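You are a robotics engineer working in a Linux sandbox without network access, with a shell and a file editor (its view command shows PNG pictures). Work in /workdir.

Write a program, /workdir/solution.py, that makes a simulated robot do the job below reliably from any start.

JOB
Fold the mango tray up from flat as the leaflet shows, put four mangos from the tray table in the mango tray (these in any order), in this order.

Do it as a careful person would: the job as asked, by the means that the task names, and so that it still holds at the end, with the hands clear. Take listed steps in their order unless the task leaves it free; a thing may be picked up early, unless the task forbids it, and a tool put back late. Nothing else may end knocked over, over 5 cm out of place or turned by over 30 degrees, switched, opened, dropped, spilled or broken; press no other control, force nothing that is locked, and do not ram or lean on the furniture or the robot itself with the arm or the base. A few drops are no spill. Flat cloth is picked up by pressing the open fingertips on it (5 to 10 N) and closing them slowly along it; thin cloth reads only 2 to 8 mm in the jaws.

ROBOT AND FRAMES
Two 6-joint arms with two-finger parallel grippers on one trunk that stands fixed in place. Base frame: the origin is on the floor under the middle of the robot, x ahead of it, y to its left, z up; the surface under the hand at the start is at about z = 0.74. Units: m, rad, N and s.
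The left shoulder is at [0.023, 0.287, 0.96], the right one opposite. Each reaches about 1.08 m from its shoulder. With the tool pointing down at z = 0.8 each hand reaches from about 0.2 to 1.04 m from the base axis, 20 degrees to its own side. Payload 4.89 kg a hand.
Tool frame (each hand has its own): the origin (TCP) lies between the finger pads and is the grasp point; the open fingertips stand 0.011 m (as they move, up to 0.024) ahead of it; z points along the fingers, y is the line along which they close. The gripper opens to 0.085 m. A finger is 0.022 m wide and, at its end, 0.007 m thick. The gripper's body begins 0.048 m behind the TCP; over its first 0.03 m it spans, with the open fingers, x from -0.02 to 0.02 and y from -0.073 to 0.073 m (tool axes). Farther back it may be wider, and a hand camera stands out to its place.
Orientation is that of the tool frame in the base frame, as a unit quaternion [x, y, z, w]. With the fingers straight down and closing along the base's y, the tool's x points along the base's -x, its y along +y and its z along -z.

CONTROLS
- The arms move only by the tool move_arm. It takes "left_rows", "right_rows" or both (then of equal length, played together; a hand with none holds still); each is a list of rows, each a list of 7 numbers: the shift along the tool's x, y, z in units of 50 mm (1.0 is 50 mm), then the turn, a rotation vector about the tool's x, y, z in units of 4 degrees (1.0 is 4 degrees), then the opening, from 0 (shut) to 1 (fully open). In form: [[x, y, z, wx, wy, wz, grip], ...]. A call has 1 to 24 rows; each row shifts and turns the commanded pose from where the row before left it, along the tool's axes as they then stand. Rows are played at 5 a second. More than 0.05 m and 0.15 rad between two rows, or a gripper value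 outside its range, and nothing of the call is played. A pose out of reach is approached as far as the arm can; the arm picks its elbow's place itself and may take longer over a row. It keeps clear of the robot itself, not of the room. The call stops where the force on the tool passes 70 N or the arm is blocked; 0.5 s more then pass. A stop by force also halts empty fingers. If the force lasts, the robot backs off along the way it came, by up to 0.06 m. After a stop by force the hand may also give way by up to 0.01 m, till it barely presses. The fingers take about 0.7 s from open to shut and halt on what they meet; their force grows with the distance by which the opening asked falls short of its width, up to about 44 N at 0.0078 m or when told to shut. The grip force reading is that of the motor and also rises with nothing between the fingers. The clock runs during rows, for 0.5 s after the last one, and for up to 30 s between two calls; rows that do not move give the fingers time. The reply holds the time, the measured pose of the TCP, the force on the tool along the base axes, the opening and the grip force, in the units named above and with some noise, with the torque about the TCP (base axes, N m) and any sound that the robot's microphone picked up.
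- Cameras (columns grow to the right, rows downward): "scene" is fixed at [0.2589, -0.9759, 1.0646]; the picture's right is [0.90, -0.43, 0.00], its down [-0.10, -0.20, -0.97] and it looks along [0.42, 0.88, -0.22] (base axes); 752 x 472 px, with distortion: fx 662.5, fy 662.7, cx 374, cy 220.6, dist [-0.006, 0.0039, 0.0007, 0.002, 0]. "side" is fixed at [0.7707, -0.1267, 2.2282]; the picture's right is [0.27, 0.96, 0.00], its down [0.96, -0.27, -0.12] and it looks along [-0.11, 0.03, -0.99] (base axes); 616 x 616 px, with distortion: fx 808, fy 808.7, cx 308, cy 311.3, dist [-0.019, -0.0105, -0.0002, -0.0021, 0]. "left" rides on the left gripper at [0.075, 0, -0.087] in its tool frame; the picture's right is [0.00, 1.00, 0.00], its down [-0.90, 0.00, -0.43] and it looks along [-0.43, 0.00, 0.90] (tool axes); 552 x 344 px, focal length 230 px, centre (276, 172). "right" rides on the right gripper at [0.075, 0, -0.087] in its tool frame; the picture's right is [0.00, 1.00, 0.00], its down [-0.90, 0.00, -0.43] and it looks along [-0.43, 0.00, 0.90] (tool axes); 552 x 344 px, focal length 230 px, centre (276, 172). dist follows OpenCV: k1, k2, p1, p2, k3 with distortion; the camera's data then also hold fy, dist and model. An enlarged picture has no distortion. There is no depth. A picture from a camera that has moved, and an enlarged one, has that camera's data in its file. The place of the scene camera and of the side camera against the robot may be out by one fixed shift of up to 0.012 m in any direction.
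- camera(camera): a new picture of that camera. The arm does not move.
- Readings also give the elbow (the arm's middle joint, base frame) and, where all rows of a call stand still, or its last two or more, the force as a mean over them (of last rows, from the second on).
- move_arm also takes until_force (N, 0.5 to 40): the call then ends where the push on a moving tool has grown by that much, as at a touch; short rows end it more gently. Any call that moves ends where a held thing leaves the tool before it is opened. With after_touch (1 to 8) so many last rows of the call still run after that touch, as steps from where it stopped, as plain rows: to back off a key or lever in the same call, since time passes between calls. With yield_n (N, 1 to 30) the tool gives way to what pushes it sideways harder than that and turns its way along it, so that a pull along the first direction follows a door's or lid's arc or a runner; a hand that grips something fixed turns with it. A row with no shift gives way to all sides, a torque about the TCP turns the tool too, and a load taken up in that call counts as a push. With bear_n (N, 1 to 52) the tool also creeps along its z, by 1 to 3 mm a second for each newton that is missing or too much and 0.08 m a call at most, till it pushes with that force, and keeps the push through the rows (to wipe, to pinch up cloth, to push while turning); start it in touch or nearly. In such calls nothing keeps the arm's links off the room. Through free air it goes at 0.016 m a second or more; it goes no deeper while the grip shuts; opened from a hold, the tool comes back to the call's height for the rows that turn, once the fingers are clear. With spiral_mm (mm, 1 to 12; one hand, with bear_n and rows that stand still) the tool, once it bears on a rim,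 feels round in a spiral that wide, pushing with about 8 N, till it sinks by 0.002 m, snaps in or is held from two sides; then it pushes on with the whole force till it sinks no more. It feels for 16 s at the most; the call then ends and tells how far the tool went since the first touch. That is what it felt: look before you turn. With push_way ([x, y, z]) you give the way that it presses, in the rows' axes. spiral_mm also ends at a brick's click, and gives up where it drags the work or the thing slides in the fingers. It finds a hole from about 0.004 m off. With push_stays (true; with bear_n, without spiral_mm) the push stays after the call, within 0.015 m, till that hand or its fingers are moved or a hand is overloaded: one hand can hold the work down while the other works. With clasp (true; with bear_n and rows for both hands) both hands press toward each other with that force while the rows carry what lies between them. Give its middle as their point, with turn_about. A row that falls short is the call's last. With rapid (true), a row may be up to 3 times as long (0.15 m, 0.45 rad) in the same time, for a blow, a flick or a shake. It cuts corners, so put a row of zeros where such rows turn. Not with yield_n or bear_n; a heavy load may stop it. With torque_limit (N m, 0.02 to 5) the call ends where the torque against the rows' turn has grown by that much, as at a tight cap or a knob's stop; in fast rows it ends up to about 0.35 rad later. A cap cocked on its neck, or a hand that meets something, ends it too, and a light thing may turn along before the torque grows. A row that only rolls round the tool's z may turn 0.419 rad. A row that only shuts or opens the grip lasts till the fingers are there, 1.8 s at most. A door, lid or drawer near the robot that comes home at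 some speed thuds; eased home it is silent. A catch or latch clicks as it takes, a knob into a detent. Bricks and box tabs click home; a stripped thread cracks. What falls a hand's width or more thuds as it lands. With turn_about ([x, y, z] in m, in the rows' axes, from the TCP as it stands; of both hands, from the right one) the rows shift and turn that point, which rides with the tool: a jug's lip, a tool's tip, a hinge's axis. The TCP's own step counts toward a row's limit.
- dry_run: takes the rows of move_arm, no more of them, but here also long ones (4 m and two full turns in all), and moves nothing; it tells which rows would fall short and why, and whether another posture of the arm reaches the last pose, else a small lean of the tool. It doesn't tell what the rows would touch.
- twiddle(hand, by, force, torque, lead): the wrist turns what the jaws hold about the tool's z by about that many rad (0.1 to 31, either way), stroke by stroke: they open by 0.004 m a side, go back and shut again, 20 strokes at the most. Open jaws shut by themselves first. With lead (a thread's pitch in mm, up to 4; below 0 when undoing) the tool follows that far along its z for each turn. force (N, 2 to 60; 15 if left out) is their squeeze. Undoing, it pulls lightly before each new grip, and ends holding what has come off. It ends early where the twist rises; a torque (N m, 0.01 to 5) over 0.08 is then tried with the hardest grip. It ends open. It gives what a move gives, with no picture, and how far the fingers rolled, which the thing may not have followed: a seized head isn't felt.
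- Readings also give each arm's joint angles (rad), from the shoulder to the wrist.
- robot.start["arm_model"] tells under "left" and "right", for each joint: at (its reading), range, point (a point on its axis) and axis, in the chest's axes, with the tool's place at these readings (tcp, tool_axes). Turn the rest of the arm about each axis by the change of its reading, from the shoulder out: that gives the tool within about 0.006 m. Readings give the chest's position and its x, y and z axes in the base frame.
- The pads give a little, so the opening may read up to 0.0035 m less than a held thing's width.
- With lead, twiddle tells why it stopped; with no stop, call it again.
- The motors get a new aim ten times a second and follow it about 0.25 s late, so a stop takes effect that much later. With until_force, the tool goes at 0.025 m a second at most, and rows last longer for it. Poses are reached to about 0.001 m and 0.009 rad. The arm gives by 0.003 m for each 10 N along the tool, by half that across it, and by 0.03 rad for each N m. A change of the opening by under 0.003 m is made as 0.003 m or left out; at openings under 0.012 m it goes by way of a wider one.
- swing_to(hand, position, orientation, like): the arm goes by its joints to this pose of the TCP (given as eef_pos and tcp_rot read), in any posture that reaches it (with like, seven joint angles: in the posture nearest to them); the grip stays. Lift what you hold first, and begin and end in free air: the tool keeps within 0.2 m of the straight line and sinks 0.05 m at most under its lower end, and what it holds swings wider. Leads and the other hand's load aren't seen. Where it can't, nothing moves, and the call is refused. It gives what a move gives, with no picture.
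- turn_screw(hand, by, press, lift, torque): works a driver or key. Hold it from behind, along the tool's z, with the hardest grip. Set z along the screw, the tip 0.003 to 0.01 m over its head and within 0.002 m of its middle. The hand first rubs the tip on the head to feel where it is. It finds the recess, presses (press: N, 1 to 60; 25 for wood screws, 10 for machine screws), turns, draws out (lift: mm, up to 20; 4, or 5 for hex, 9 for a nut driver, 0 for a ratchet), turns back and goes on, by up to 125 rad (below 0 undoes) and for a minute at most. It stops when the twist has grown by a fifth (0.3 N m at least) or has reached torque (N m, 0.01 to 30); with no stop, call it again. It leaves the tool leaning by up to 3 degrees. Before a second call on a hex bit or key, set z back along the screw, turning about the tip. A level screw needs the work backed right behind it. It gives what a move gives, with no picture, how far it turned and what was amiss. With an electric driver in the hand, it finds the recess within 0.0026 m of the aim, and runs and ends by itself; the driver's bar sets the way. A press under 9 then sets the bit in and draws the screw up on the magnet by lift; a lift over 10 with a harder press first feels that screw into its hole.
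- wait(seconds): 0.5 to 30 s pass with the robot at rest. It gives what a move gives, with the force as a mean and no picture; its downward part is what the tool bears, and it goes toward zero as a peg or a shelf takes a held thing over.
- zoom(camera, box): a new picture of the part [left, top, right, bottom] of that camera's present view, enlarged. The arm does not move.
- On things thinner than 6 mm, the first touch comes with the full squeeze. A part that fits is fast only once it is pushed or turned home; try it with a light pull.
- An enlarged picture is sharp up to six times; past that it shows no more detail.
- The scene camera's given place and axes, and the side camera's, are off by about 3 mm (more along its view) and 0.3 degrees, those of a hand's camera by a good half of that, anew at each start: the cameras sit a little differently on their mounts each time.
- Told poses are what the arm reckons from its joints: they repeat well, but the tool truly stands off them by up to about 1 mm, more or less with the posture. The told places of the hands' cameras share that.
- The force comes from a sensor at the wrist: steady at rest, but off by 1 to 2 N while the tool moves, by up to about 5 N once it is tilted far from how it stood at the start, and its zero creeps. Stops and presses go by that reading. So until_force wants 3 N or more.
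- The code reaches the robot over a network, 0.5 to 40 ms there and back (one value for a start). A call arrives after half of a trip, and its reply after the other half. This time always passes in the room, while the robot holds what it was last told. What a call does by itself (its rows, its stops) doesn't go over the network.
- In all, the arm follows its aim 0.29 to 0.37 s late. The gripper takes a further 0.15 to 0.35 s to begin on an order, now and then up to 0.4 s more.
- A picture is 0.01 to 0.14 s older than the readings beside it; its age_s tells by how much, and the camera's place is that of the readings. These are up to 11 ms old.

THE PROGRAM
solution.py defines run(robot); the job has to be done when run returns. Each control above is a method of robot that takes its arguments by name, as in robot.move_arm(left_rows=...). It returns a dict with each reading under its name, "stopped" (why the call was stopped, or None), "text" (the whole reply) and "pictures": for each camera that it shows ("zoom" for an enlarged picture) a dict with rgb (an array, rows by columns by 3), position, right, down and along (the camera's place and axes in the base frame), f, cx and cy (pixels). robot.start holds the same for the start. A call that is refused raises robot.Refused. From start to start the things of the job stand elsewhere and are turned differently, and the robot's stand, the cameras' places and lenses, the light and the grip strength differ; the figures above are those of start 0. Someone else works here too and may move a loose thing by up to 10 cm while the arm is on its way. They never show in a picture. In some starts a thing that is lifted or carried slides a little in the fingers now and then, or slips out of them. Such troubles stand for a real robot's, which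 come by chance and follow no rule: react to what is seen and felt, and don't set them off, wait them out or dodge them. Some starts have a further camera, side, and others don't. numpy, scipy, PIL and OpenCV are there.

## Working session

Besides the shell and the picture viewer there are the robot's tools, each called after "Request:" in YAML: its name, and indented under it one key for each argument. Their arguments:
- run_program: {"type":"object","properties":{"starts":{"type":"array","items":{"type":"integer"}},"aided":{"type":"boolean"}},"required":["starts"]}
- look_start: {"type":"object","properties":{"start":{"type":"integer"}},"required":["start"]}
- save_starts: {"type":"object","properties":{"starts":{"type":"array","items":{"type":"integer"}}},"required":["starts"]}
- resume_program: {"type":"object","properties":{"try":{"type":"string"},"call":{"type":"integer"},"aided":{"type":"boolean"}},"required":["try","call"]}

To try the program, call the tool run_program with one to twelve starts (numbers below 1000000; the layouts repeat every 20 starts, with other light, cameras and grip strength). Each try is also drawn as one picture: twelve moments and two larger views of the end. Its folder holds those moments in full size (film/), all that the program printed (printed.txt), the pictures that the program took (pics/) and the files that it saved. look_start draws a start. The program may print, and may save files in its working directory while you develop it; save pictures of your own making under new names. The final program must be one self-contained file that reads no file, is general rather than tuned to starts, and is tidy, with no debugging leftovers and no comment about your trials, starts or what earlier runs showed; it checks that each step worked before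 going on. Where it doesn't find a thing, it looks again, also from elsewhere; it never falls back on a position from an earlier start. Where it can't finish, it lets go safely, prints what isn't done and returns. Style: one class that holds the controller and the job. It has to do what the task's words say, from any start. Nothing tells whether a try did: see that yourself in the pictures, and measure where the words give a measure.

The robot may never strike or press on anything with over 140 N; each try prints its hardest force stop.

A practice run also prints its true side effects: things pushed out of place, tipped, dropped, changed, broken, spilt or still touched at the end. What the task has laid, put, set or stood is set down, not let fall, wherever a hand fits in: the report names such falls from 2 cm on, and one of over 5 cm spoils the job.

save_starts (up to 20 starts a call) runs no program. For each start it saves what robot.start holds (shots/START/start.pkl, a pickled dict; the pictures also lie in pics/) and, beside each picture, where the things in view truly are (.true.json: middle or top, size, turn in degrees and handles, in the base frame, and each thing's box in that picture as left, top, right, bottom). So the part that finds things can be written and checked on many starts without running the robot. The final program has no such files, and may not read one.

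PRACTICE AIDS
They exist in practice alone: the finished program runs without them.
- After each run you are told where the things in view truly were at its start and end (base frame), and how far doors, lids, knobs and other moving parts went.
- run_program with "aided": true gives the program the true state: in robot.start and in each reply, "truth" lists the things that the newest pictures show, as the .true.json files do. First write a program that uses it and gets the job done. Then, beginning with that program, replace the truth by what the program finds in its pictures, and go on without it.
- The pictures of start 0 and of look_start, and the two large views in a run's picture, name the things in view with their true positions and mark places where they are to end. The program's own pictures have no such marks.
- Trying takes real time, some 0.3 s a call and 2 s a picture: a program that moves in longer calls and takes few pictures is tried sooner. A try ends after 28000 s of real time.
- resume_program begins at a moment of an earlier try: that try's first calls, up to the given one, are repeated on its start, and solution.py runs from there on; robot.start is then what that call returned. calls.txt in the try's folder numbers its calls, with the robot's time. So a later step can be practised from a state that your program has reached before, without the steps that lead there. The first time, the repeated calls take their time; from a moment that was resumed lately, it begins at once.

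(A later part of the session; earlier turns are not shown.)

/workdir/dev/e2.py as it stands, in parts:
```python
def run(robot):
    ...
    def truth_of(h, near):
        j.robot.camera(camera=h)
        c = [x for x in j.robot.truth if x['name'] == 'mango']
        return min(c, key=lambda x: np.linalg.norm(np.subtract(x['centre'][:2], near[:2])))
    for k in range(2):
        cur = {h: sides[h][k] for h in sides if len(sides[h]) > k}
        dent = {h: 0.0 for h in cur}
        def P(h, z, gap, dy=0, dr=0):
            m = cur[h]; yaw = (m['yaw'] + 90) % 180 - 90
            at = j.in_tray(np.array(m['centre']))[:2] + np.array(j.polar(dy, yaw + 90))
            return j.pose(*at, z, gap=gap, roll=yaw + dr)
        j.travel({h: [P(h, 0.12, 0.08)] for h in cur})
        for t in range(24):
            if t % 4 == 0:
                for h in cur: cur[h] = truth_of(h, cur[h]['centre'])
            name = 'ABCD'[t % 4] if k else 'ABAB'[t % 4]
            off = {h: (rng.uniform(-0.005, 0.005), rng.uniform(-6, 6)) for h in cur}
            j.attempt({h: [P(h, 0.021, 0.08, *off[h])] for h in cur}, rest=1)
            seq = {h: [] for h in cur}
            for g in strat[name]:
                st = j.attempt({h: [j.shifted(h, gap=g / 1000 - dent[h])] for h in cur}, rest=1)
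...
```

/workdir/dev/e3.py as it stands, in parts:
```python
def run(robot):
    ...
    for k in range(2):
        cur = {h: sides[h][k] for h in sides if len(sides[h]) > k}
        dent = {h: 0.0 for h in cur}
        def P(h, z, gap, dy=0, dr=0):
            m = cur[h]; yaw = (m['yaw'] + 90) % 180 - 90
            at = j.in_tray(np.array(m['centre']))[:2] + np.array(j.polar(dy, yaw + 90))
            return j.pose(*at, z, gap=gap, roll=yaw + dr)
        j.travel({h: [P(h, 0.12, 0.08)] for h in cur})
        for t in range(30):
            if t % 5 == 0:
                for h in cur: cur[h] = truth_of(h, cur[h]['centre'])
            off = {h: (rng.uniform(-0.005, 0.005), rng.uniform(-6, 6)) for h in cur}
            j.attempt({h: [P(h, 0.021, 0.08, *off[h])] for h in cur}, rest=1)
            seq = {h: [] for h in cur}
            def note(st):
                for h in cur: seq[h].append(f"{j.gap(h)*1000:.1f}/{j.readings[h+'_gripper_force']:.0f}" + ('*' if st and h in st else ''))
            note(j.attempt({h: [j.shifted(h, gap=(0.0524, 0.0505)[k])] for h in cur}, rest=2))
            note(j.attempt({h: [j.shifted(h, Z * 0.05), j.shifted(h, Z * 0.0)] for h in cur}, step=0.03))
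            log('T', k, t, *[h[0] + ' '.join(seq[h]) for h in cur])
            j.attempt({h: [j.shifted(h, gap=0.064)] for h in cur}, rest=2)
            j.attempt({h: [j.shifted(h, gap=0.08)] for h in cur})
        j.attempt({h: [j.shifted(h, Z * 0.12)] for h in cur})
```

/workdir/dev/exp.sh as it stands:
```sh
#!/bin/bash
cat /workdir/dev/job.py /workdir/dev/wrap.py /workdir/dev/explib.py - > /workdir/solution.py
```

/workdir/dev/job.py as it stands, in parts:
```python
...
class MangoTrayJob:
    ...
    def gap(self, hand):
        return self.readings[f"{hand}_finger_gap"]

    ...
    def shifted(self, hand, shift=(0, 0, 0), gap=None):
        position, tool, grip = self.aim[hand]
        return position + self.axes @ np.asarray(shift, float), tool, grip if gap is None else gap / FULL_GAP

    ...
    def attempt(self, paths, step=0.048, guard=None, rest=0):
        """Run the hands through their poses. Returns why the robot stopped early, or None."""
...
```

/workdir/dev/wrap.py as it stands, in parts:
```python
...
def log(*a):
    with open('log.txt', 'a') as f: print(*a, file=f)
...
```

```bash
cd /workdir && for s in 11 17; do for c in 4 6; do echo == $s $c; grep "^T" runs/038_start$s/log.txt | awk -v c=$c '{ if ($3==0) printf "\n"; printf "%s,%s ", $c, $(c+1)} END{print ""}' | tr -d 'lr' | cut -c1-700; done; done
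```

```text
== 11 4

55.2/11,55.2/10 54.5/10,54.5/10 54.7/11,54.7/10 55.2/11,54.7/10 54.7/8,54.7/8 54.7/8,54.5/8 54.7/8,54.5/8 54.5/8,54.5/8 54.5/8,54.5/8 54.5/8,54.5/8 54.7/11,54.7/10 54.5/9,54.5/8 54.7/8,54.5/8 54.7/8,54.5/8 54.5/9,54.5/9 54.7/10,54.5/10 54.5/10*,54.5/10 54.7/10,54.5/10 54.5/8,54.5/8 52.4/0*,52.4/2* 53.6/3,53.6/3 53.6/4,53.1/3 53.1/4,53.1/3 52.9/4,52.9/4 53.6/3,53.1/4* 53.1/3,53.1/3* 52.0/0,52.0/0 52.0/0,52.0/0 52.0/0,52.0/0 52.0/0,52.0/0 
53.1/14,52.9/12 52.9/11,52.9/11 52.9/9,52.9/9 52.9/10,52.9/11 50.8/0*,50.8/0 50.8/0,49.9/4 50.4/4,50.4/4* 49.9/0,49.9/0 49.9/0,50.4/0 50.4/0,50.4/0 51.3/2,51.3/3 50.4/4,50.4/4 51.3/4,51.3/3 50.8/5,50.4/4* 51.3/3,51.3/2* 54.5/1,50.8/0 50.4/0,50.8/0 50.4/0,50.8/0 50.8/0,50.8/0 50.8/0,50.8/0 51.3/2,51.3/2* 50.4/0,50.4/0 50.4/0,50.4/0 50.4/0,50.4/0 50.4/1,50.4/0* 50.4/0,50.4/0 50.4/0,50.4/0 50.4/0,50.4/0 50.4/0,50.4/0 50.4/0,50.4/0 
== 11 6

54.7/9,54.7/9 54.7/8,54.5/8 54.5/8,54.5/8 54.5/8,54.5/8 54.7/8,54.5/8 55.2/14,54.7/14 54.7/9,54.7/8 54.5/10,54.5/11 54.7/10,54.7/10 54.7/11,54.7/10 54.5/8,54.5/8 54.7/9,54.7/10 54.5/7,54.5/7 54.7/11,54.7/11 54.5/8,54.5/8 54.5/8,54.5/7 52.9/0*,52.9/0 52.9/0,52.9/0 53.1/0,52.9/0 51.5/3,51.3/2* 52.4/2,52.0/0 52.0/0,52.0/0 52.0/0,52.0/0 52.0/0,52.0/0 52.0/0,52.0/0 52.9/2,52.9/2* 52.9/0,52.9/0 52.9/0,52.9/0 52.9/0,52.9/0 52.9/0,52.9/0 
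53.1/15,53.1/16 53.6/14,53.1/15 53.1/16,53.1/16 53.1/14,53.1/14 53.1/14,53.1/14 53.6/14,53.1/14 53.6/17,53.6/16 53.6/17,53.6/16 53.6/12,53.6/12 53.1/13,53.1/12 53.6/14,53.1/14 53.6/15,53.6/14 53.6/14,53.1/14 53.6/13,53.1/12 53.1/14,53.1/13 52.9/10,52.9/10 52.9/7,52.9/8 52.9/9,52.9/8 52.9/8,52.4/9 52.9/8,52.9/8 52.9/8,52.9/8 52.9/9,52.9/8 52.4/10,52.4/9 52.0/8,52.0/8 52.4/6,51.3/3* 53.1/14,53.1/14 53.6/14,53.6/14 53.1/15,53.1/15 53.6/14,53.6/14 53.6/16,53.6/15 
== 17 4

55.2/9,54.7/9 55.2/8,55.2/7 55.2/10,55.2/10 55.2/7,55.2/6 55.2/7,55.2/6 54.7/7,54.7/7 55.2/7,54.7/7 54.7/7,54.7/6 54.7/7,54.7/7 54.7/7,54.7/7 55.7/8,55.2/8 55.2/6,54.7/7 54.7/6,54.7/6 54.7/7,54.7/7 54.7/7,54.7/7 55.2/8,55.2/7 55.2/7,54.7/6 55.7/10,55.2/9 55.2/9,54.7/9 54.7/7,54.7/7 55.2/7,55.2/7 55.2/7,54.7/7 54.7/7,54.7/7 54.7/7,54.7/8 55.2/10,54.7/8 54.7/7,54.7/6 54.7/7,54.7/8 54.7/7,54.7/7 54.7/7,54.7/7 54.7/7,54.7/7 
54.5/13,54.5/13 54.0/13,54.0/13 54.0/11,54.0/11 54.0/13,54.0/13 54.0/12,54.0/11 54.0/13,54.0/13 54.0/12,54.0/11 54.7/13,54.7/13 54.0/12,54.0/12 54.0/13,54.0/13 54.7/14,54.7/13 54.5/13,54.5/13 54.0/12,54.0/12 54.5/11,54.5/11 54.0/10,54.0/10 54.0/11,54.0/11 54.0/12,54.0/13 54.0/11,54.0/11 54.0/13,54.0/13 54.0/11,54.0/11 54.0/13,54.0/12 54.0/12,54.0/11 54.5/13,54.5/13 54.0/13,53.5/12 54.0/12,54.0/12 54.0/13,54.0/13 54.0/11,54.0/11 54.7/16,54.5/14 54.0/10,54.0/10 54.0/10,53.5/10 
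== 17 6

55.2/7,55.2/7 54.7/7,54.7/6 54.7/7,54.7/6 54.7/7,54.7/7 55.2/8,54.7/7 55.7/10,55.7/9 55.7/9,55.2/9 55.7/10,55.7/9 55.2/9,55.2/9 55.7/12,55.2/11 55.2/7,55.2/7 54.7/10,54.7/9 54.7/7,54.7/7 55.7/10,55.2/9 55.2/7,55.2/6 54.7/9,54.7/9 54.7/8,54.7/7 54.7/7,54.7/7 55.2/7,55.2/8 55.9/10,55.7/10 54.7/8,54.7/8 54.7/7,54.7/7 54.7/7,54.7/7 54.7/7,54.7/7 55.2/7,54.7/7 55.2/7,54.7/7 55.2/8,55.2/7 55.2/7,55.2/6 55.2/7,55.2/7 55.2/8,54.7/8 
54.0/11,54.0/12 54.0/12,54.0/13 54.5/12,54.5/12 54.0/13,54.0/12 54.0/13,54.0/12 54.0/14,54.0/12 54.5/13,54.5/12 54.0/13,54.0/12 54.0/11,54.0/11 54.0/13,54.0/13 54.0/11,54.0/11 54.0/12,54.0/13 54.5/12,54.5/12 54.0/13,54.0/13 54.0/11,54.0/11 54.5/11,54.5/12 54.0/11,54.0/10 54.0/13,54.0/13 54.0/11,54.0/10 54.0/10,54.0/10 54.0/14,54.0/12 54.5/12,54.5/12 54.0/10,54.0/11 54.0/13,54.0/12 54.0/12,54.0/11 54.0/12,54.0/13 54.5/12,54.0/12 54.0/13,54.0/12 54.5/11,54.0/11 54.7/15,54.7/15 
```

```bash
cd /workdir && python3 - <<'EOF'
import re,collections
for run in ('037_start0','037_start2','038_start11','038_start17'):
    T={}
    for l in open(f'runs/{run}/calls.txt'):
        p=l.split()
        if p and p[0].isdigit(): T[int(p[0])]=float(p[1])
    prev=None; dur=collections.defaultdict(list)
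    for l in open(f'runs/{run}/log.txt'):
        m=re.match(r'\s+#(\d+) t\d+ move_ n(\d+) .*?g([\d.]+)/(\d+) .*?g([\d.]+)/(\d+)(.*)',l)
        if not m: continue
        n=int(m.group(1)); g=(float(m.group(3)),float(m.group(5)))
        if prev and max(prev[0]-g[0],prev[1]-g[1])>1 or 'STOP' in l:
            d=round(T[n]-T[n-1],1)
            key='big' if prev[0]>70 else 'small'
            if 'STOP' in l: print(run,n,key,'n',m.group(2),'dur',d,prev,'->',g,m.group(4),m.group(6),m.group(7)[7:40])
            else: dur[key].append(d)
        prev=g
    for k,v in dur.items(): print('   ',k,sorted(collections.Counter(v).items()))
EOF
head -3 runs/038_start11/calls.txt
```

```text
037_start0 20 small n 2 dur 1.9 (59.1, 58.4) -> (55.4, 56.4) 0 3 topped in row 2 (left hand): the 
037_start0 31 small n 2 dur 1.9 (56.1, 59.1) -> (52.5, 56.1) 5 0 topped in row 2 (right hand): the
037_start0 58 small n 2 dur 1.8 (55.4, 56.1) -> (53.1, 60.7) 3 2 topped in row 2 (right hand): the
037_start0 72 big n 2 dur 2.9 (79.9, 79.9) -> (51.2, 52.5) 5 12 topped in row 2 (left hand): the 
037_start0 168 big n 2 dur 2.0 (79.9, 79.9) -> (55.4, 56.1) 0 3 topped in row 2 (left hand): the 
    big [(1.4, 4), (1.5, 6), (1.6, 4), (1.7, 24), (1.9, 1), (2.3, 3), (2.4, 2), (2.5, 1), (2.7, 1)]
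    small [(1.2, 2), (1.3, 4), (1.4, 9), (1.5, 19), (1.7, 5), (1.8, 2), (2.1, 2), (2.2, 1), (2.4, 1)]
037_start2 12 small n 2 dur 1.9 (59.2, 59.2) -> (56.8, 55.6) 4 0 topped in row 2 (right hand): the
037_start2 93 small n 2 dur 1.9 (59.2, 56.0) -> (56.0, 54.0) 0 3 topped in row 2 (left hand): the 
037_start2 94 small n 2 dur 1.7 (56.0, 54.0) -> (62.4, 51.9) 0 10 topped in row 2 (left hand): the 
037_start2 143 small n 2 dur 1.8 (59.2, 58.8) -> (55.6, 56.8) 0 2 topped in row 2 (left hand): the 
037_start2 187 big n 2 dur 2.8 (79.9, 80.4) -> (52.8, 56.4) 0 4 topped in row 2 (left hand): the 
037_start2 199 small n 2 dur 2.0 (51.9, 58.4) -> (52.4, 56.4) 0 4 topped in row 2 (left hand): the 
    big [(1.5, 8), (1.6, 1), (1.7, 24), (1.8, 12), (1.9, 1), (2.4, 1)]
    small [(1.1, 1), (1.3, 5), (1.4, 2), (1.5, 25), (1.6, 2), (1.7, 2), (1.8, 5), (2.2, 1)]
038_start11 97 big n 3 dur 3.1 (80.0, 80.0) -> (54.5, 52.9) 10 0 topped in row 3 (right hand): the
038_start11 112 big n 3 dur 2.7 (80.0, 80.0) -> (52.4, 51.5) 0 3 topped in row 3 (left hand): the 
038_start11 113 small n 4 dur 0.9 (52.4, 51.5) -> (52.4, 51.3) 2 2 topped in row 3 (right hand): the
038_start11 140 small n 4 dur 1.5 (53.6, 52.0) -> (53.1, 52.0) 4 0 topped in row 4 (left hand): the 
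038_start11 147 small n 4 dur 1.2 (53.1, 52.9) -> (53.1, 52.9) 3 2 topped in row 4 (right hand): the
038_start11 195 big n 3 dur 2.3 (80.0, 80.7) -> (50.8, 53.1) 0 14 topped in row 3 (left hand): the 
038_start11 208 small n 4 dur 1.3 (50.4, 53.6) -> (50.4, 53.6) 4 16 topped in row 3 (left hand): the 
038_start11 245 small n 4 dur 1.5 (50.8, 53.6) -> (50.4, 53.1) 4 12 topped in row 4 (left hand): the 
038_start11 250 small n 4 dur 1.0 (51.3, 53.1) -> (51.3, 53.1) 2 13 topped in row 3 (left hand): the 
038_start11 284 small n 4 dur 1.0 (51.3, 52.9) -> (51.3, 52.9) 2 8 topped in row 3 (left hand): the 
038_start11 304 small n 4 dur 1.3 (50.4, 52.4) -> (50.4, 51.3) 0 3 topped in row 4 (right hand): the
    big [(1.6, 1), (1.8, 16), (1.9, 5), (2.0, 1), (2.1, 3), (2.2, 4), (2.4, 10), (2.5, 11), (2.6, 4), (2.7, 2)]
    small [(1.4, 1)]
    big [(1.6, 4), (1.7, 1), (1.8, 11), (1.9, 8), (2.2, 3), (2.3, 2), (2.4, 8), (2.5, 21), (2.6, 1), (2.8, 1)]
1 1.5 s move_arm
2 1.5 s camera
3 1.5 s camera
```

```bash
cd /workdir && python3 - <<'EOF'
s=open('dev/e2.py').read()
a=s.index("        for t in range(24):")
s=s[:a]+'''        for t in range(30):
            if t % 4 == 0:
                for h in cur: cur[h] = truth_of(h, cur[h]['centre'])
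            off = {h: (rng.uniform(-0.004, 0.004), rng.uniform(-3, 3)) for h in cur}
            j.attempt({h: [P(h, 0.021, 0.08, *off[h])] for h in cur}, rest=1)
            seq = {h: [] for h in cur}
            def note(st):
                for h in cur: seq[h].append(f"{j.gap(h)*1000:.1f}/{j.readings[h+'_gripper_force']:.0f}" + ('*' if st and f'({h}' in st else ''))
            for g in ((58.6, 55.5, 52.4), (52.4,))[k]:
                # rows that also move the arm
                t0 = j.readings['t']
                st = j.attempt({h: [j.shifted(h, Z * dz, gap=g / 1000 - dent[h]) for dz in ((0.001,) if t == 0 else (0.001, 0.002, 0.001, 0.0, 0.001, 0.0))] for h in cur})
                if t == 0:
                    import time
                    for _ in range(12):
                        r = robot.dry_run(left_rows=[[0, 0, 0, 0, 0, 0, 0.6]])
                        if 'left_finger_gap' not in r: r = robot.camera(camera='left')
                        log('S', g, round(r['t'] - t0, 2), r['left_finger_gap'], r['left_gripper_force'], r['right_finger_gap'], r['right_gripper_force'])
                        time.sleep(0.06)
                note(st)
            for h in cur:
                if t and j.readings[h + '_gripper_force'] < 4.6: dent[h] += 0.003; seq[h][-1] += 'D'
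            log('T', k, t, *[h[0] + ','.join(seq[h]) for h in cur])
            j.attempt({h: [j.shifted(h, gap=0.08)] for h in cur})
        j.attempt({h: [j.shifted(h, Z * 0.12)] for h in cur})
'''
open('dev/e4.py','w').write(s)
EOF
dev/exp.sh < dev/e4.py
```

```text
(no output)
```

Request:
run_program:
  starts: [11]
  aided: true

```text
start 11: the program crashed; ended at 6 s after 13 calls; force stops 0; side effects: tray mango is still touched; tray mango is still touched; picture: runs/039_start11/film.png
truly, at the start (base frame, m): mango tray middle [0.55, -0.036, 0.741], turned -104.0 degrees; mango middle [0.773, 0.346, 0.765], turned 32.0 degrees; mango tray inside top [0.554, -0.037, 0.743], turned -104.0 degrees; mango middle [0.712, -0.309, 0.765], turned -21.0 degrees; mango middle [0.523, 0.292, 0.765], turned -5.0 degrees; mango middle [0.525, -0.403, 0.765], turned -24.0 degrees; mango tray right outer wall middle [0.507, -0.214, 0.741], turned to 0.0 degrees (shut 90.0, open 0.0); mango tray right wall top middle [0.498, -0.251, 0.741], turned to 0.0 degrees (shut 90.0, open 0.0); mango tray right back ear middle [0.614, -0.237, 0.741], turned to 0.0 degrees (shut 90.0, open 0.0); mango tray right inner wall middle [0.489, -0.287, 0.741], turned to 0.0 degrees (shut 90.0, open 0.0); mango tray left front ear middle [0.486, 0.165, 0.741], turned to 0.0 degrees (shut 90.0, open 0.0); mango tray left outer wall middle [0.593, 0.142, 0.741], turned to 0.0 degrees (shut 90.0, open 0.0); mango tray left wall top middle [0.602, 0.178, 0.741], turned to 0.0 degrees (shut 90.0, open 0.0); mango tray left inner wall middle [0.611, 0.215, 0.741], turned to 0.0 degrees (shut 90.0, open 0.0); mango tray right front ear middle [0.401, -0.185, 0.741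], turned to 0.0 degrees (shut 90.0, open 0.0); mango tray back wall middle [0.658, -0.062, 0.741], turned to 0.0 degrees (shut 90.0, open 0.0)
truly, at the end (base frame, m): mango tray middle [0.55, -0.036, 0.741], turned -104.0 degrees; mango middle [0.773, 0.346, 0.765], turned 32.0 degrees; mango tray inside top [0.554, -0.037, 0.743], turned -104.0 degrees; mango middle [0.712, -0.309, 0.765], turned -21.0 degrees; mango middle [0.523, 0.292, 0.765], turned -4.0 degrees; mango middle [0.525, -0.405, 0.765], turned -23.0 degrees; mango tray left inner wall middle [0.611, 0.215, 0.741], turned to 0.0 degrees (shut 90.0, open 0.0); mango tray right inner wall middle [0.489, -0.287, 0.741], turned to 0.0 degrees (shut 90.0, open 0.0); mango tray left front ear middle [0.486, 0.165, 0.741], turned to 0.0 degrees (shut 90.0, open 0.0); mango tray left wall top middle [0.602, 0.178, 0.741], turned to 0.0 degrees (shut 90.0, open 0.0); mango tray right wall top middle [0.498, -0.251, 0.741], turned to 0.0 degrees (shut 90.0, open 0.0); mango tray left outer wall middle [0.593, 0.142, 0.741], turned to 0.0 degrees (shut 90.0, open 0.0); mango tray right back ear middle [0.614, -0.237, 0.741], turned to 0.0 degrees (shut 90.0, open 0.0); mango tray right outer wall middle [0.507, -0.214, 0.741], turned to 0.0 degrees (shut 90.0, open 0.0); mango tray left back ear middle [0.699, 0.113, 0.741], turned to 0.0 degrees (shut 90.0, open 0.0); mango tray right front ear middle [0.401, -0.185, 0.741], turned to 0.0 degrees (shut 90.0, open 0.0)
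truly, parts that move: mango tray right outer wall turns from 90 (shut) to 0 (open) degrees: 0 at the start, 0 to 0 on the way, 0 at the end; mango tray right wall top turns from 90 (shut) to 0 (open) degrees: 0 at the start, 0 to 0 on the way, 0 at the end; mango tray right back ear turns from 90 (shut) to 0 (open) degrees: 0 at the start, 0 to 0 on the way, 0 at the end; mango tray right inner wall turns from 90 (shut) to 0 (open) degrees: 0 at the start, 0 to 0 on the way, 0 at the end; mango tray left front ear turns from 90 (shut) to 0 (open) degrees: 0 at the start, 0 to 0 on the way, 0 at the end; mango tray left outer wall turns from 90 (shut) to 0 (open) degrees: 0 at the start, 0 to 0 on the way, 0 at the end; mango tray left wall top turns from 90 (shut) to 0 (open) degrees: 0 at the start, 0 to 0 on the way, 0 at the end; mango tray left inner wall turns from 90 (shut) to 0 (open) degrees: 0 at the start, 0 to 0 on the way, 0 at the end
Traceback (most recent call last):
  File "solution.py", line 1002, in run
    log('S', g, round(r['t'] - t0, 2), r['left_finger_gap'], r['left_gripper_force'], r['right_finger_gap'], r['right_gripper_force'])
                      ~^^^^^
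KeyError: 't'
```

```bash
cd /workdir && for s in 11; do grep "^S " runs/039_start$s/log.txt | awk '{printf "%s:%.1f/%.0f,%.1f/%.0f ", $3, $4*1000, $5, $6*1000, $7; if (NR%12==0) print ""}'; for c in 4 5; do echo == $s $c; grep "^T" runs/039_start$s/log.txt | awk -v c=$c '{ if ($3==0) printf "\n"; printf "%s ", $c} END{print ""}' | tr -d 'lr' | cut -c1-900; done; done
```

```text
== 11 4

== 11 5
```

```bash
cd /workdir && python3 - <<'EOF'
s=open('dev/e4.py').read()
a=s.index("                if t == 0:\n"); b=s.index("                note(st)")
s=s[:a]+'''                if t == 0:
                    log('K', list(robot.camera(camera='left')), list(robot.dry_run(left_rows=[[0, 0, 0, 0, 0, 0, 0.6]])))
                    for _ in range(4): j.readings = j.robot.wait(seconds=0.5)
'''+s[b:]
open('dev/e4.py','w').write(s)
EOF
dev/exp.sh < dev/e4.py
```

```text
(no output)
```

Request:
run_program:
  starts: [11]
  aided: true

```text
start 11: the program ran to its end; ended at 434 s after 306 calls; force stops 0; side effects: tray mango broken; tray mango broken; picture: runs/040_start11/film.png
truly, at the start (base frame, m): mango tray middle [0.55, -0.036, 0.741], turned -104.0 degrees; mango middle [0.773, 0.346, 0.765], turned 32.0 degrees; mango tray inside top [0.554, -0.037, 0.743], turned -104.0 degrees; mango middle [0.712, -0.309, 0.765], turned -21.0 degrees; mango middle [0.523, 0.292, 0.765], turned -5.0 degrees; mango middle [0.525, -0.403, 0.765], turned -24.0 degrees; mango tray right outer wall middle [0.507, -0.214, 0.741], turned to 0.0 degrees (shut 90.0, open 0.0); mango tray right wall top middle [0.498, -0.251, 0.741], turned to 0.0 degrees (shut 90.0, open 0.0); mango tray right back ear middle [0.614, -0.237, 0.741], turned to 0.0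 degrees (shut 90.0, open 0.0); mango tray right inner wall middle [0.489, -0.287, 0.741], turned to 0.0 degrees (shut 90.0, open 0.0); mango tray left front ear middle [0.486, 0.165, 0.741], turned to 0.0 degrees (shut 90.0, open 0.0); mango tray left outer wall middle [0.593, 0.142, 0.741], turned to 0.0 degrees (shut 90.0, open 0.0); mango tray left wall top middle [0.602, 0.178, 0.741], turned to 0.0 degrees (shut 90.0, open 0.0); mango tray left inner wall middle [0.611, 0.215, 0.741], turned to 0.0 degrees (shut 90.0, open 0.0); mango tray right front ear middle [0.401, -0.185, 0.741], turned to 0.0 degrees (shut 90.0, open 0.0); mango tray back wall middle [0.658, -0.062, 0.741], turned to 0.0 degrees (shut 90.0, open 0.0)
truly, at the end (base frame, m): mango tray middle [0.55, -0.036, 0.741], turned -104.0 degrees; mango middle [0.769, 0.337, 0.765], turned 39.0 degrees; mango tray inside top [0.554, -0.037, 0.743], turned -104.0 degrees; mango middle [0.705, -0.308, 0.765], turned -13.0 degrees; mango middle [0.515, 0.287, 0.765], turned -2.0 degrees; mango middle [0.518, -0.402, 0.765], turned -27.0 degrees; mango tray right back ear middle [0.614, -0.237, 0.741], turned to 0.0 degrees (shut 90.0, open 0.0); mango tray left inner wall middle [0.611, 0.215, 0.741], turned to 0.0 degrees (shut 90.0, open 0.0); mango tray right wall top middle [0.498, -0.251, 0.741], turned to 0.0 degrees (shut 90.0, open 0.0); mango tray right inner wall middle [0.489, -0.287, 0.741], turned to 0.0 degrees (shut 90.0, open 0.0); mango tray right outer wall middle [0.507, -0.214, 0.741], turned to 0.0 degrees (shut 90.0, open 0.0); mango tray left wall top middle [0.602, 0.178, 0.741], turned to 0.0 degrees (shut 90.0, open 0.0); mango tray left back ear middle [0.699, 0.113,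 0.741], turned to 0.0 degrees (shut 90.0, open 0.0); mango tray back wall middle [0.658, -0.062, 0.741], turned to 0.0 degrees (shut 90.0, open 0.0); mango tray left outer wall middle [0.593, 0.142, 0.741], turned to 0.0 degrees (shut 90.0, open 0.0); leaflet middle [0.976, 0.114, 0.873], turned -87.0 degrees
truly, parts that move: mango tray right outer wall turns from 90 (shut) to 0 (open) degrees: 0 at the start, 0 to 0 on the way, 0 at the end; mango tray right wall top turns from 90 (shut) to 0 (open) degrees: 0 at the start, 0 to 0 on the way, 0 at the end; mango tray right back ear turns from 90 (shut) to 0 (open) degrees: 0 at the start, 0 to 0 on the way, 0 at the end; mango tray right inner wall turns from 90 (shut) to 0 (open) degrees: 0 at the start, 0 to 0 on the way, 0 at the end; mango tray left front ear turns from 90 (shut) to 0 (open) degrees: 0 at the start, 0 to 0 on the way, 0 at the end; mango tray left outer wall turns from 90 (shut) to 0 (open) degrees: 0 at the start, 0 to 0 on the way, 0 at the end; mango tray left wall top turns from 90 (shut) to 0 (open) degrees: 0 at the start, 0 to 0 on the way, 0 at the end; mango tray left inner wall turns from 90 (shut) to 0 (open) degrees: 0 at the start, 0 to 0 on the way, 0 at the end
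```

```bash
cd /workdir && for s in 11; do grep -m1 "^K " runs/040_start$s/log.txt | cut -c1-400; for c in 4 5; do echo == $s $c; grep "^T" runs/040_start$s/log.txt | awk -v c=$c '{ if ($3==0) printf "\n"; printf "%s ", $c} END{print ""}' | tr -d 'lr' | cut -c1-900; done; done
```

```text
K ['stopped', 'text', 'taken', 'truth', 'pictures'] ['stopped', 'text', 'every row is in reach', 'truth', 'pictures']
== 11 4

58.9/0,55.7/6,54.5/11 58.9/0,55.9/4,54.5/10 58.9/0,55.7/5,54.5/10 58.9/0,56.4/4,54.5/11 58.9/0,55.7/0*,52.9/5 58.4/0,55.2/0,53.6/3D 56.4/0,53.1/4,51.5/11 55.9/0,53.1/4,51.5/10 55.9/0,52.9/5,51.5/10 55.9/0,53.1/4,51.5/10 56.4/0,53.1/4,51.5/10 55.9/0,52.9/4,51.5/10 55.9/0,52.9/0*,49.9/7 55.7/0,52.9/0,50.8/2*D 52.9/0,49.9/0,49.2/0*D 49.2/0,46.5/3,45.3/9 49.7/0,49.7/0*,44.9/9 49.7/0,47.1/2,45.3/7 49.9/0,49.7/0,45.3/7 49.9/0,47.1/2,44.9/4*D 46.5/0,44.4/2,42.3/11 46.7/0,44.4/1*,42.3/10 46.7/0,44.9/5*,42.3/9 46.7/0,46.0/0*,42.3/9 46.7/0,43.7/5,42.3/10 46.7/0,44.4/4*,42.1/10 46.7/0,44.4/2,42.1/10 46.7/0,43.2/5,42.1/11 46.7/0,46.5/0*,42.3/7 47.1/0,47.1/0*,42.1/10 
54.5/10 52.9/1D 52.0/11 52.0/12 52.0/14 52.0/11 52.0/11 52.0/14 52.0/11 52.0/11 52.0/11 52.0/14 51.5/14 52.0/11 52.0/12 52.0/11 52.0/12 52.0/11 52.0/11 51.5/13 52.0/11 52.0/11 52.0/14 52.0/11 52.0/11 52.4/14 51.5/13 52.0/11 52.0/11 52.0/11 
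== 11 5

59.1/0,55.9/4,54.1/9 58.9/0,55.7/4,54.1/10 58.9/0,56.4/3,53.6/0*D 55.7/0,52.4/4,51.3/8 55.7/0,53.1/2,50.4/6 55.9/0,52.0/4,50.8/7 55.2/0,52.9/1,49.9/0*D 53.1/0,49.9/0,48.3/0*D 50.4/0,46.5/2,44.9/8 50.4/0,46.5/1,46.0/2*D 47.1/0,44.4/1,41.2/3*D 43.9/0,40.7/4,39.6/10 43.9/0,43.2/0,39.6/8 43.7/0,41.2/2,39.1/11 43.9/0,40.5/4,39.1/10 43.9/0,40.7/2,39.6/9 43.7/0,40.5/5,39.1/10 43.9/0,41.6/2*,39.1/10 43.9/0,42.8/0*,39.1/10 43.9/0,42.8/1*,39.6/7 43.2/0,40.7/2,39.1/9 43.7/0,40.0/5,39.1/9 43.2/0,40.7/2,39.1/10 43.9/0,43.9/0,39.1/8 43.2/0,40.7/1,39.1/9 43.9/0,40.0/5,39.1/9 43.7/0,42.8/0*,39.1/9 43.7/0,40.0/5,39.1/9 43.9/0,40.7/2,39.1/8 43.7/0,41.2/2,39.1/9 
54.5/9 54.5/10 54.5/10 54.5/11 54.5/10 54.1/11 54.7/10 54.5/11 54.5/12 54.5/10 54.7/9 54.5/10 54.5/9 54.7/8 54.7/8 54.5/11 54.5/10 54.1/11 54.5/8 54.7/8 54.5/8 54.7/8 54.7/8 54.5/10 54.5/12 54.5/10 54.5/10 54.5/12 54.1/10 54.7/10 
```

```bash
cd /workdir && python3 - <<'EOF'
s=open('dev/e2.py').read()
a=s.index("        for t in range(24):")
s=s[:a]+'''        for t in range(80):
            if t % 10 == 0:
                for h in cur: cur[h] = truth_of(h, cur[h]['centre'])
            off = {h: (rng.uniform(-0.002, 0.002), rng.uniform(-3, 3)) for h in cur}
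            if t == 0: j.attempt({h: [P(h, 0.021, 0.08, *off[h])] for h in cur}, rest=1)
            j.attempt({h: [P(h, 0.0165, 0.0625 - dent[h], *off[h])] for h in cur}, rest=1)
            seq = {h: [] for h in cur}
            def note(st):
                for h in cur: seq[h].append(f"{j.gap(h)*1000:.0f}/{j.readings[h+'_gripper_force']:.0f}" + ('*' if st and f'({h}' in st else ''))
            note(j.attempt({h: [j.shifted(h, gap=(0.0524, 0.0505)[k] - dent[h])] for h in cur}, rest=1))
            for h in cur:
                if j.readings[h + '_gripper_force'] < 4.6 + 4 * k: dent[h] += 0.003; seq[h][-1] += 'D'
            log('T', k, t, *[h[0] + ','.join(seq[h]) for h in cur])
        j.attempt({h: [j.shifted(h, gap=0.08)] for h in cur})
        j.attempt({h: [j.shifted(h, Z * 0.12)] for h in cur})
'''
open('dev/e5.py','w').write(s)
EOF
dev/exp.sh < dev/e5.py
```

```text
(no output)
```

Request:
run_program:
  starts: [11]
  aided: true

```text
start 11: the program ran to its end; ended at 592 s after 366 calls; force stops 0; side effects: tray mango broken; picture: runs/041_start11/film.png
truly, at the start (base frame, m): mango tray middle [0.55, -0.036, 0.741], turned -104.0 degrees; mango middle [0.773, 0.346, 0.765], turned 32.0 degrees; mango tray inside top [0.554, -0.037, 0.743], turned -104.0 degrees; mango middle [0.712, -0.309, 0.765], turned -21.0 degrees; mango middle [0.523, 0.292, 0.765], turned -5.0 degrees; mango middle [0.525, -0.403, 0.765], turned -24.0 degrees; mango tray right outer wall middle [0.507, -0.214, 0.741], turned to 0.0 degrees (shut 90.0, open 0.0); mango tray right wall top middle [0.498, -0.251, 0.741], turned to 0.0 degrees (shut 90.0, open 0.0); mango tray right back ear middle [0.614, -0.237, 0.741], turned to 0.0 degrees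 (shut 90.0, open 0.0); mango tray right inner wall middle [0.489, -0.287, 0.741], turned to 0.0 degrees (shut 90.0, open 0.0); mango tray left front ear middle [0.486, 0.165, 0.741], turned to 0.0 degrees (shut 90.0, open 0.0); mango tray left outer wall middle [0.593, 0.142, 0.741], turned to 0.0 degrees (shut 90.0, open 0.0); mango tray left wall top middle [0.602, 0.178, 0.741], turned to 0.0 degrees (shut 90.0, open 0.0); mango tray left inner wall middle [0.611, 0.215, 0.741], turned to 0.0 degrees (shut 90.0, open 0.0); mango tray right front ear middle [0.401, -0.185, 0.741], turned to 0.0 degrees (shut 90.0, open 0.0); mango tray back wall middle [0.658, -0.062, 0.741], turned to 0.0 degrees (shut 90.0, open 0.0)
truly, at the end (base frame, m): mango tray middle [0.55, -0.036, 0.741], turned -104.0 degrees; mango middle [0.488, 0.284, 0.765], turned 8.0 degrees; mango tray inside top [0.554, -0.037, 0.743], turned -104.0 degrees; mango middle [0.663, -0.296, 0.765], turned -23.0 degrees; mango middle [0.747, 0.328, 0.765], turned 34.0 degrees; mango middle [0.502, -0.397, 0.765], turned -30.0 degrees; mango tray right back ear middle [0.614, -0.237, 0.741], turned to 0.0 degrees (shut 90.0, open 0.0); mango tray right wall top middle [0.498, -0.251, 0.741], turned to 0.0 degrees (shut 90.0, open 0.0); mango tray right inner wall middle [0.489, -0.287, 0.741], turned to 0.0 degrees (shut 90.0, open 0.0); mango tray right outer wall middle [0.507, -0.214, 0.741], turned to 0.0 degrees (shut 90.0, open 0.0); mango tray left inner wall middle [0.611, 0.215, 0.741], turned to 0.0 degrees (shut 90.0, open 0.0); mango tray left wall top middle [0.602, 0.178, 0.741], turned to 0.0 degrees (shut 90.0, open 0.0); mango tray left back ear middle [0.699, 0.113, 0.741], turned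 to 0.0 degrees (shut 90.0, open 0.0); mango tray back wall middle [0.658, -0.062, 0.741], turned to 0.0 degrees (shut 90.0, open 0.0); mango tray left outer wall middle [0.593, 0.142, 0.741], turned to 0.0 degrees (shut 90.0, open 0.0); leaflet middle [0.976, 0.114, 0.873], turned -87.0 degrees
truly, parts that move: mango tray right outer wall turns from 90 (shut) to 0 (open) degrees: 0 at the start, 0 to 0 on the way, 0 at the end; mango tray right wall top turns from 90 (shut) to 0 (open) degrees: 0 at the start, 0 to 0 on the way, 0 at the end; mango tray right back ear turns from 90 (shut) to 0 (open) degrees: 0 at the start, 0 to 0 on the way, 0 at the end; mango tray right inner wall turns from 90 (shut) to 0 (open) degrees: 0 at the start, 0 to 0 on the way, 0 at the end; mango tray left front ear turns from 90 (shut) to 0 (open) degrees: 0 at the start, 0 to 0 on the way, 0 at the end; mango tray left outer wall turns from 90 (shut) to 0 (open) degrees: 0 at the start, 0 to 0 on the way, 0 at the end; mango tray left wall top turns from 90 (shut) to 0 (open) degrees: 0 at the start, 0 to 0 on the way, 0 at the end; mango tray left inner wall turns from 90 (shut) to 0 (open) degrees: 0 at the start, 0 to 0 on the way, 0 at the end
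```

```bash
cd /workdir && for s in 11; do for c in 4 5; do echo == $s $c; grep "^T" runs/041_start$s/log.txt | awk -v c=$c '{ if ($3==0) printf "\n"; printf "%s ", $c} END{print ""}' | tr -d 'lr' | cut -c1-900; done; done
```

```text
== 11 4

54/13 55/8 55/8 55/8 55/8 55/8 55/7 55/8 55/8 55/8 55/8 55/8 54/10 54/10 55/9 54/11 54/9 55/8 55/12 54/10 55/9 54/10 54/8 54/8 54/8 54/9 55/8 55/8 55/8 55/8 54/7 55/8 55/8 55/8 55/9 55/8 55/8 55/8 55/8 54/11 54/8 54/8 54/8 54/8 54/8 54/8 55/8 54/8 55/8 55/8 54/8 54/9 54/9 54/8 54/8 55/12 55/8 55/8 54/8 55/8 55/7 54/8 54/8 54/8 54/8 54/9 54/8 55/8 54/8 54/8 54/8 55/8 55/8 55/8 55/8 54/8 54/8 55/8 55/8 54/8 
53/12 53/11 53/11 53/11 53/13 53/11 53/11 53/11 53/11 53/11 53/11 53/11 53/11 53/11 53/13 53/10 53/8D 50/15 50/14 50/14 50/14 50/14 50/14 50/14 50/14 50/14 50/14 50/14 50/14 50/13 50/13 50/14 50/14 50/14 50/15 50/14 50/14 50/14 50/14 51/14 50/12 50/14 50/10 50/11 50/11 50/11 50/11 50/11 50/11 50/12 50/11 50/11 50/12 50/10 50/14 50/11 50/14 50/13 50/11 50/11 50/12 50/11 50/11 50/11 50/11 50/12 50/13 50/12 50/13 50/11 50/11 50/13 50/11 50/13 50/12 50/13 50/11 50/12 50/13 50/11 
== 11 5

54/8 55/8 55/8 55/8 55/8 55/9 55/8 55/8 55/11 54/10 54/6 52/0*D 51/5 51/4D 49/12 49/13 49/14 49/12 49/12 49/12 49/13 49/11 49/11 49/12 49/14 49/11 49/14 49/11 49/14 49/10 49/14 49/14 49/14 49/14 49/14 49/14 49/14 49/13 49/14 49/14 49/11 49/14 49/11 49/13 49/11 49/13 49/14 49/13 49/12 49/12 49/11 49/11 49/14 49/12 49/13 49/12 49/14 49/11 49/14 50/14 49/12 49/11 49/13 49/11 49/10 49/14 49/14 49/14 49/11 49/13 49/14 49/12 49/15 49/14 49/13 49/13 49/14 49/14 49/14 49/14 
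54/15 54/16 53/15 53/14 53/14 53/12 53/12 53/11 53/13 53/11 53/13 53/12 53/14 53/11 53/14 53/14 53/12 53/14 53/12 53/14 53/11 53/14 53/14 53/11 53/13 53/14 53/14 53/14 53/14 53/14 53/14 54/14 53/16 53/13 53/14 53/14 53/14 53/14 53/14 53/14 53/15 53/14 53/14 53/14 53/14 53/14 53/14 53/14 53/14 53/14 53/14 53/14 53/14 53/13 53/14 53/14 53/13 53/14 53/14 53/14 53/13 53/14 53/14 53/14 53/14 53/14 53/13 53/14 53/14 53/14 53/14 53/15 53/14 53/14 53/14 53/14 53/14 53/14 53/14 53/13 
```

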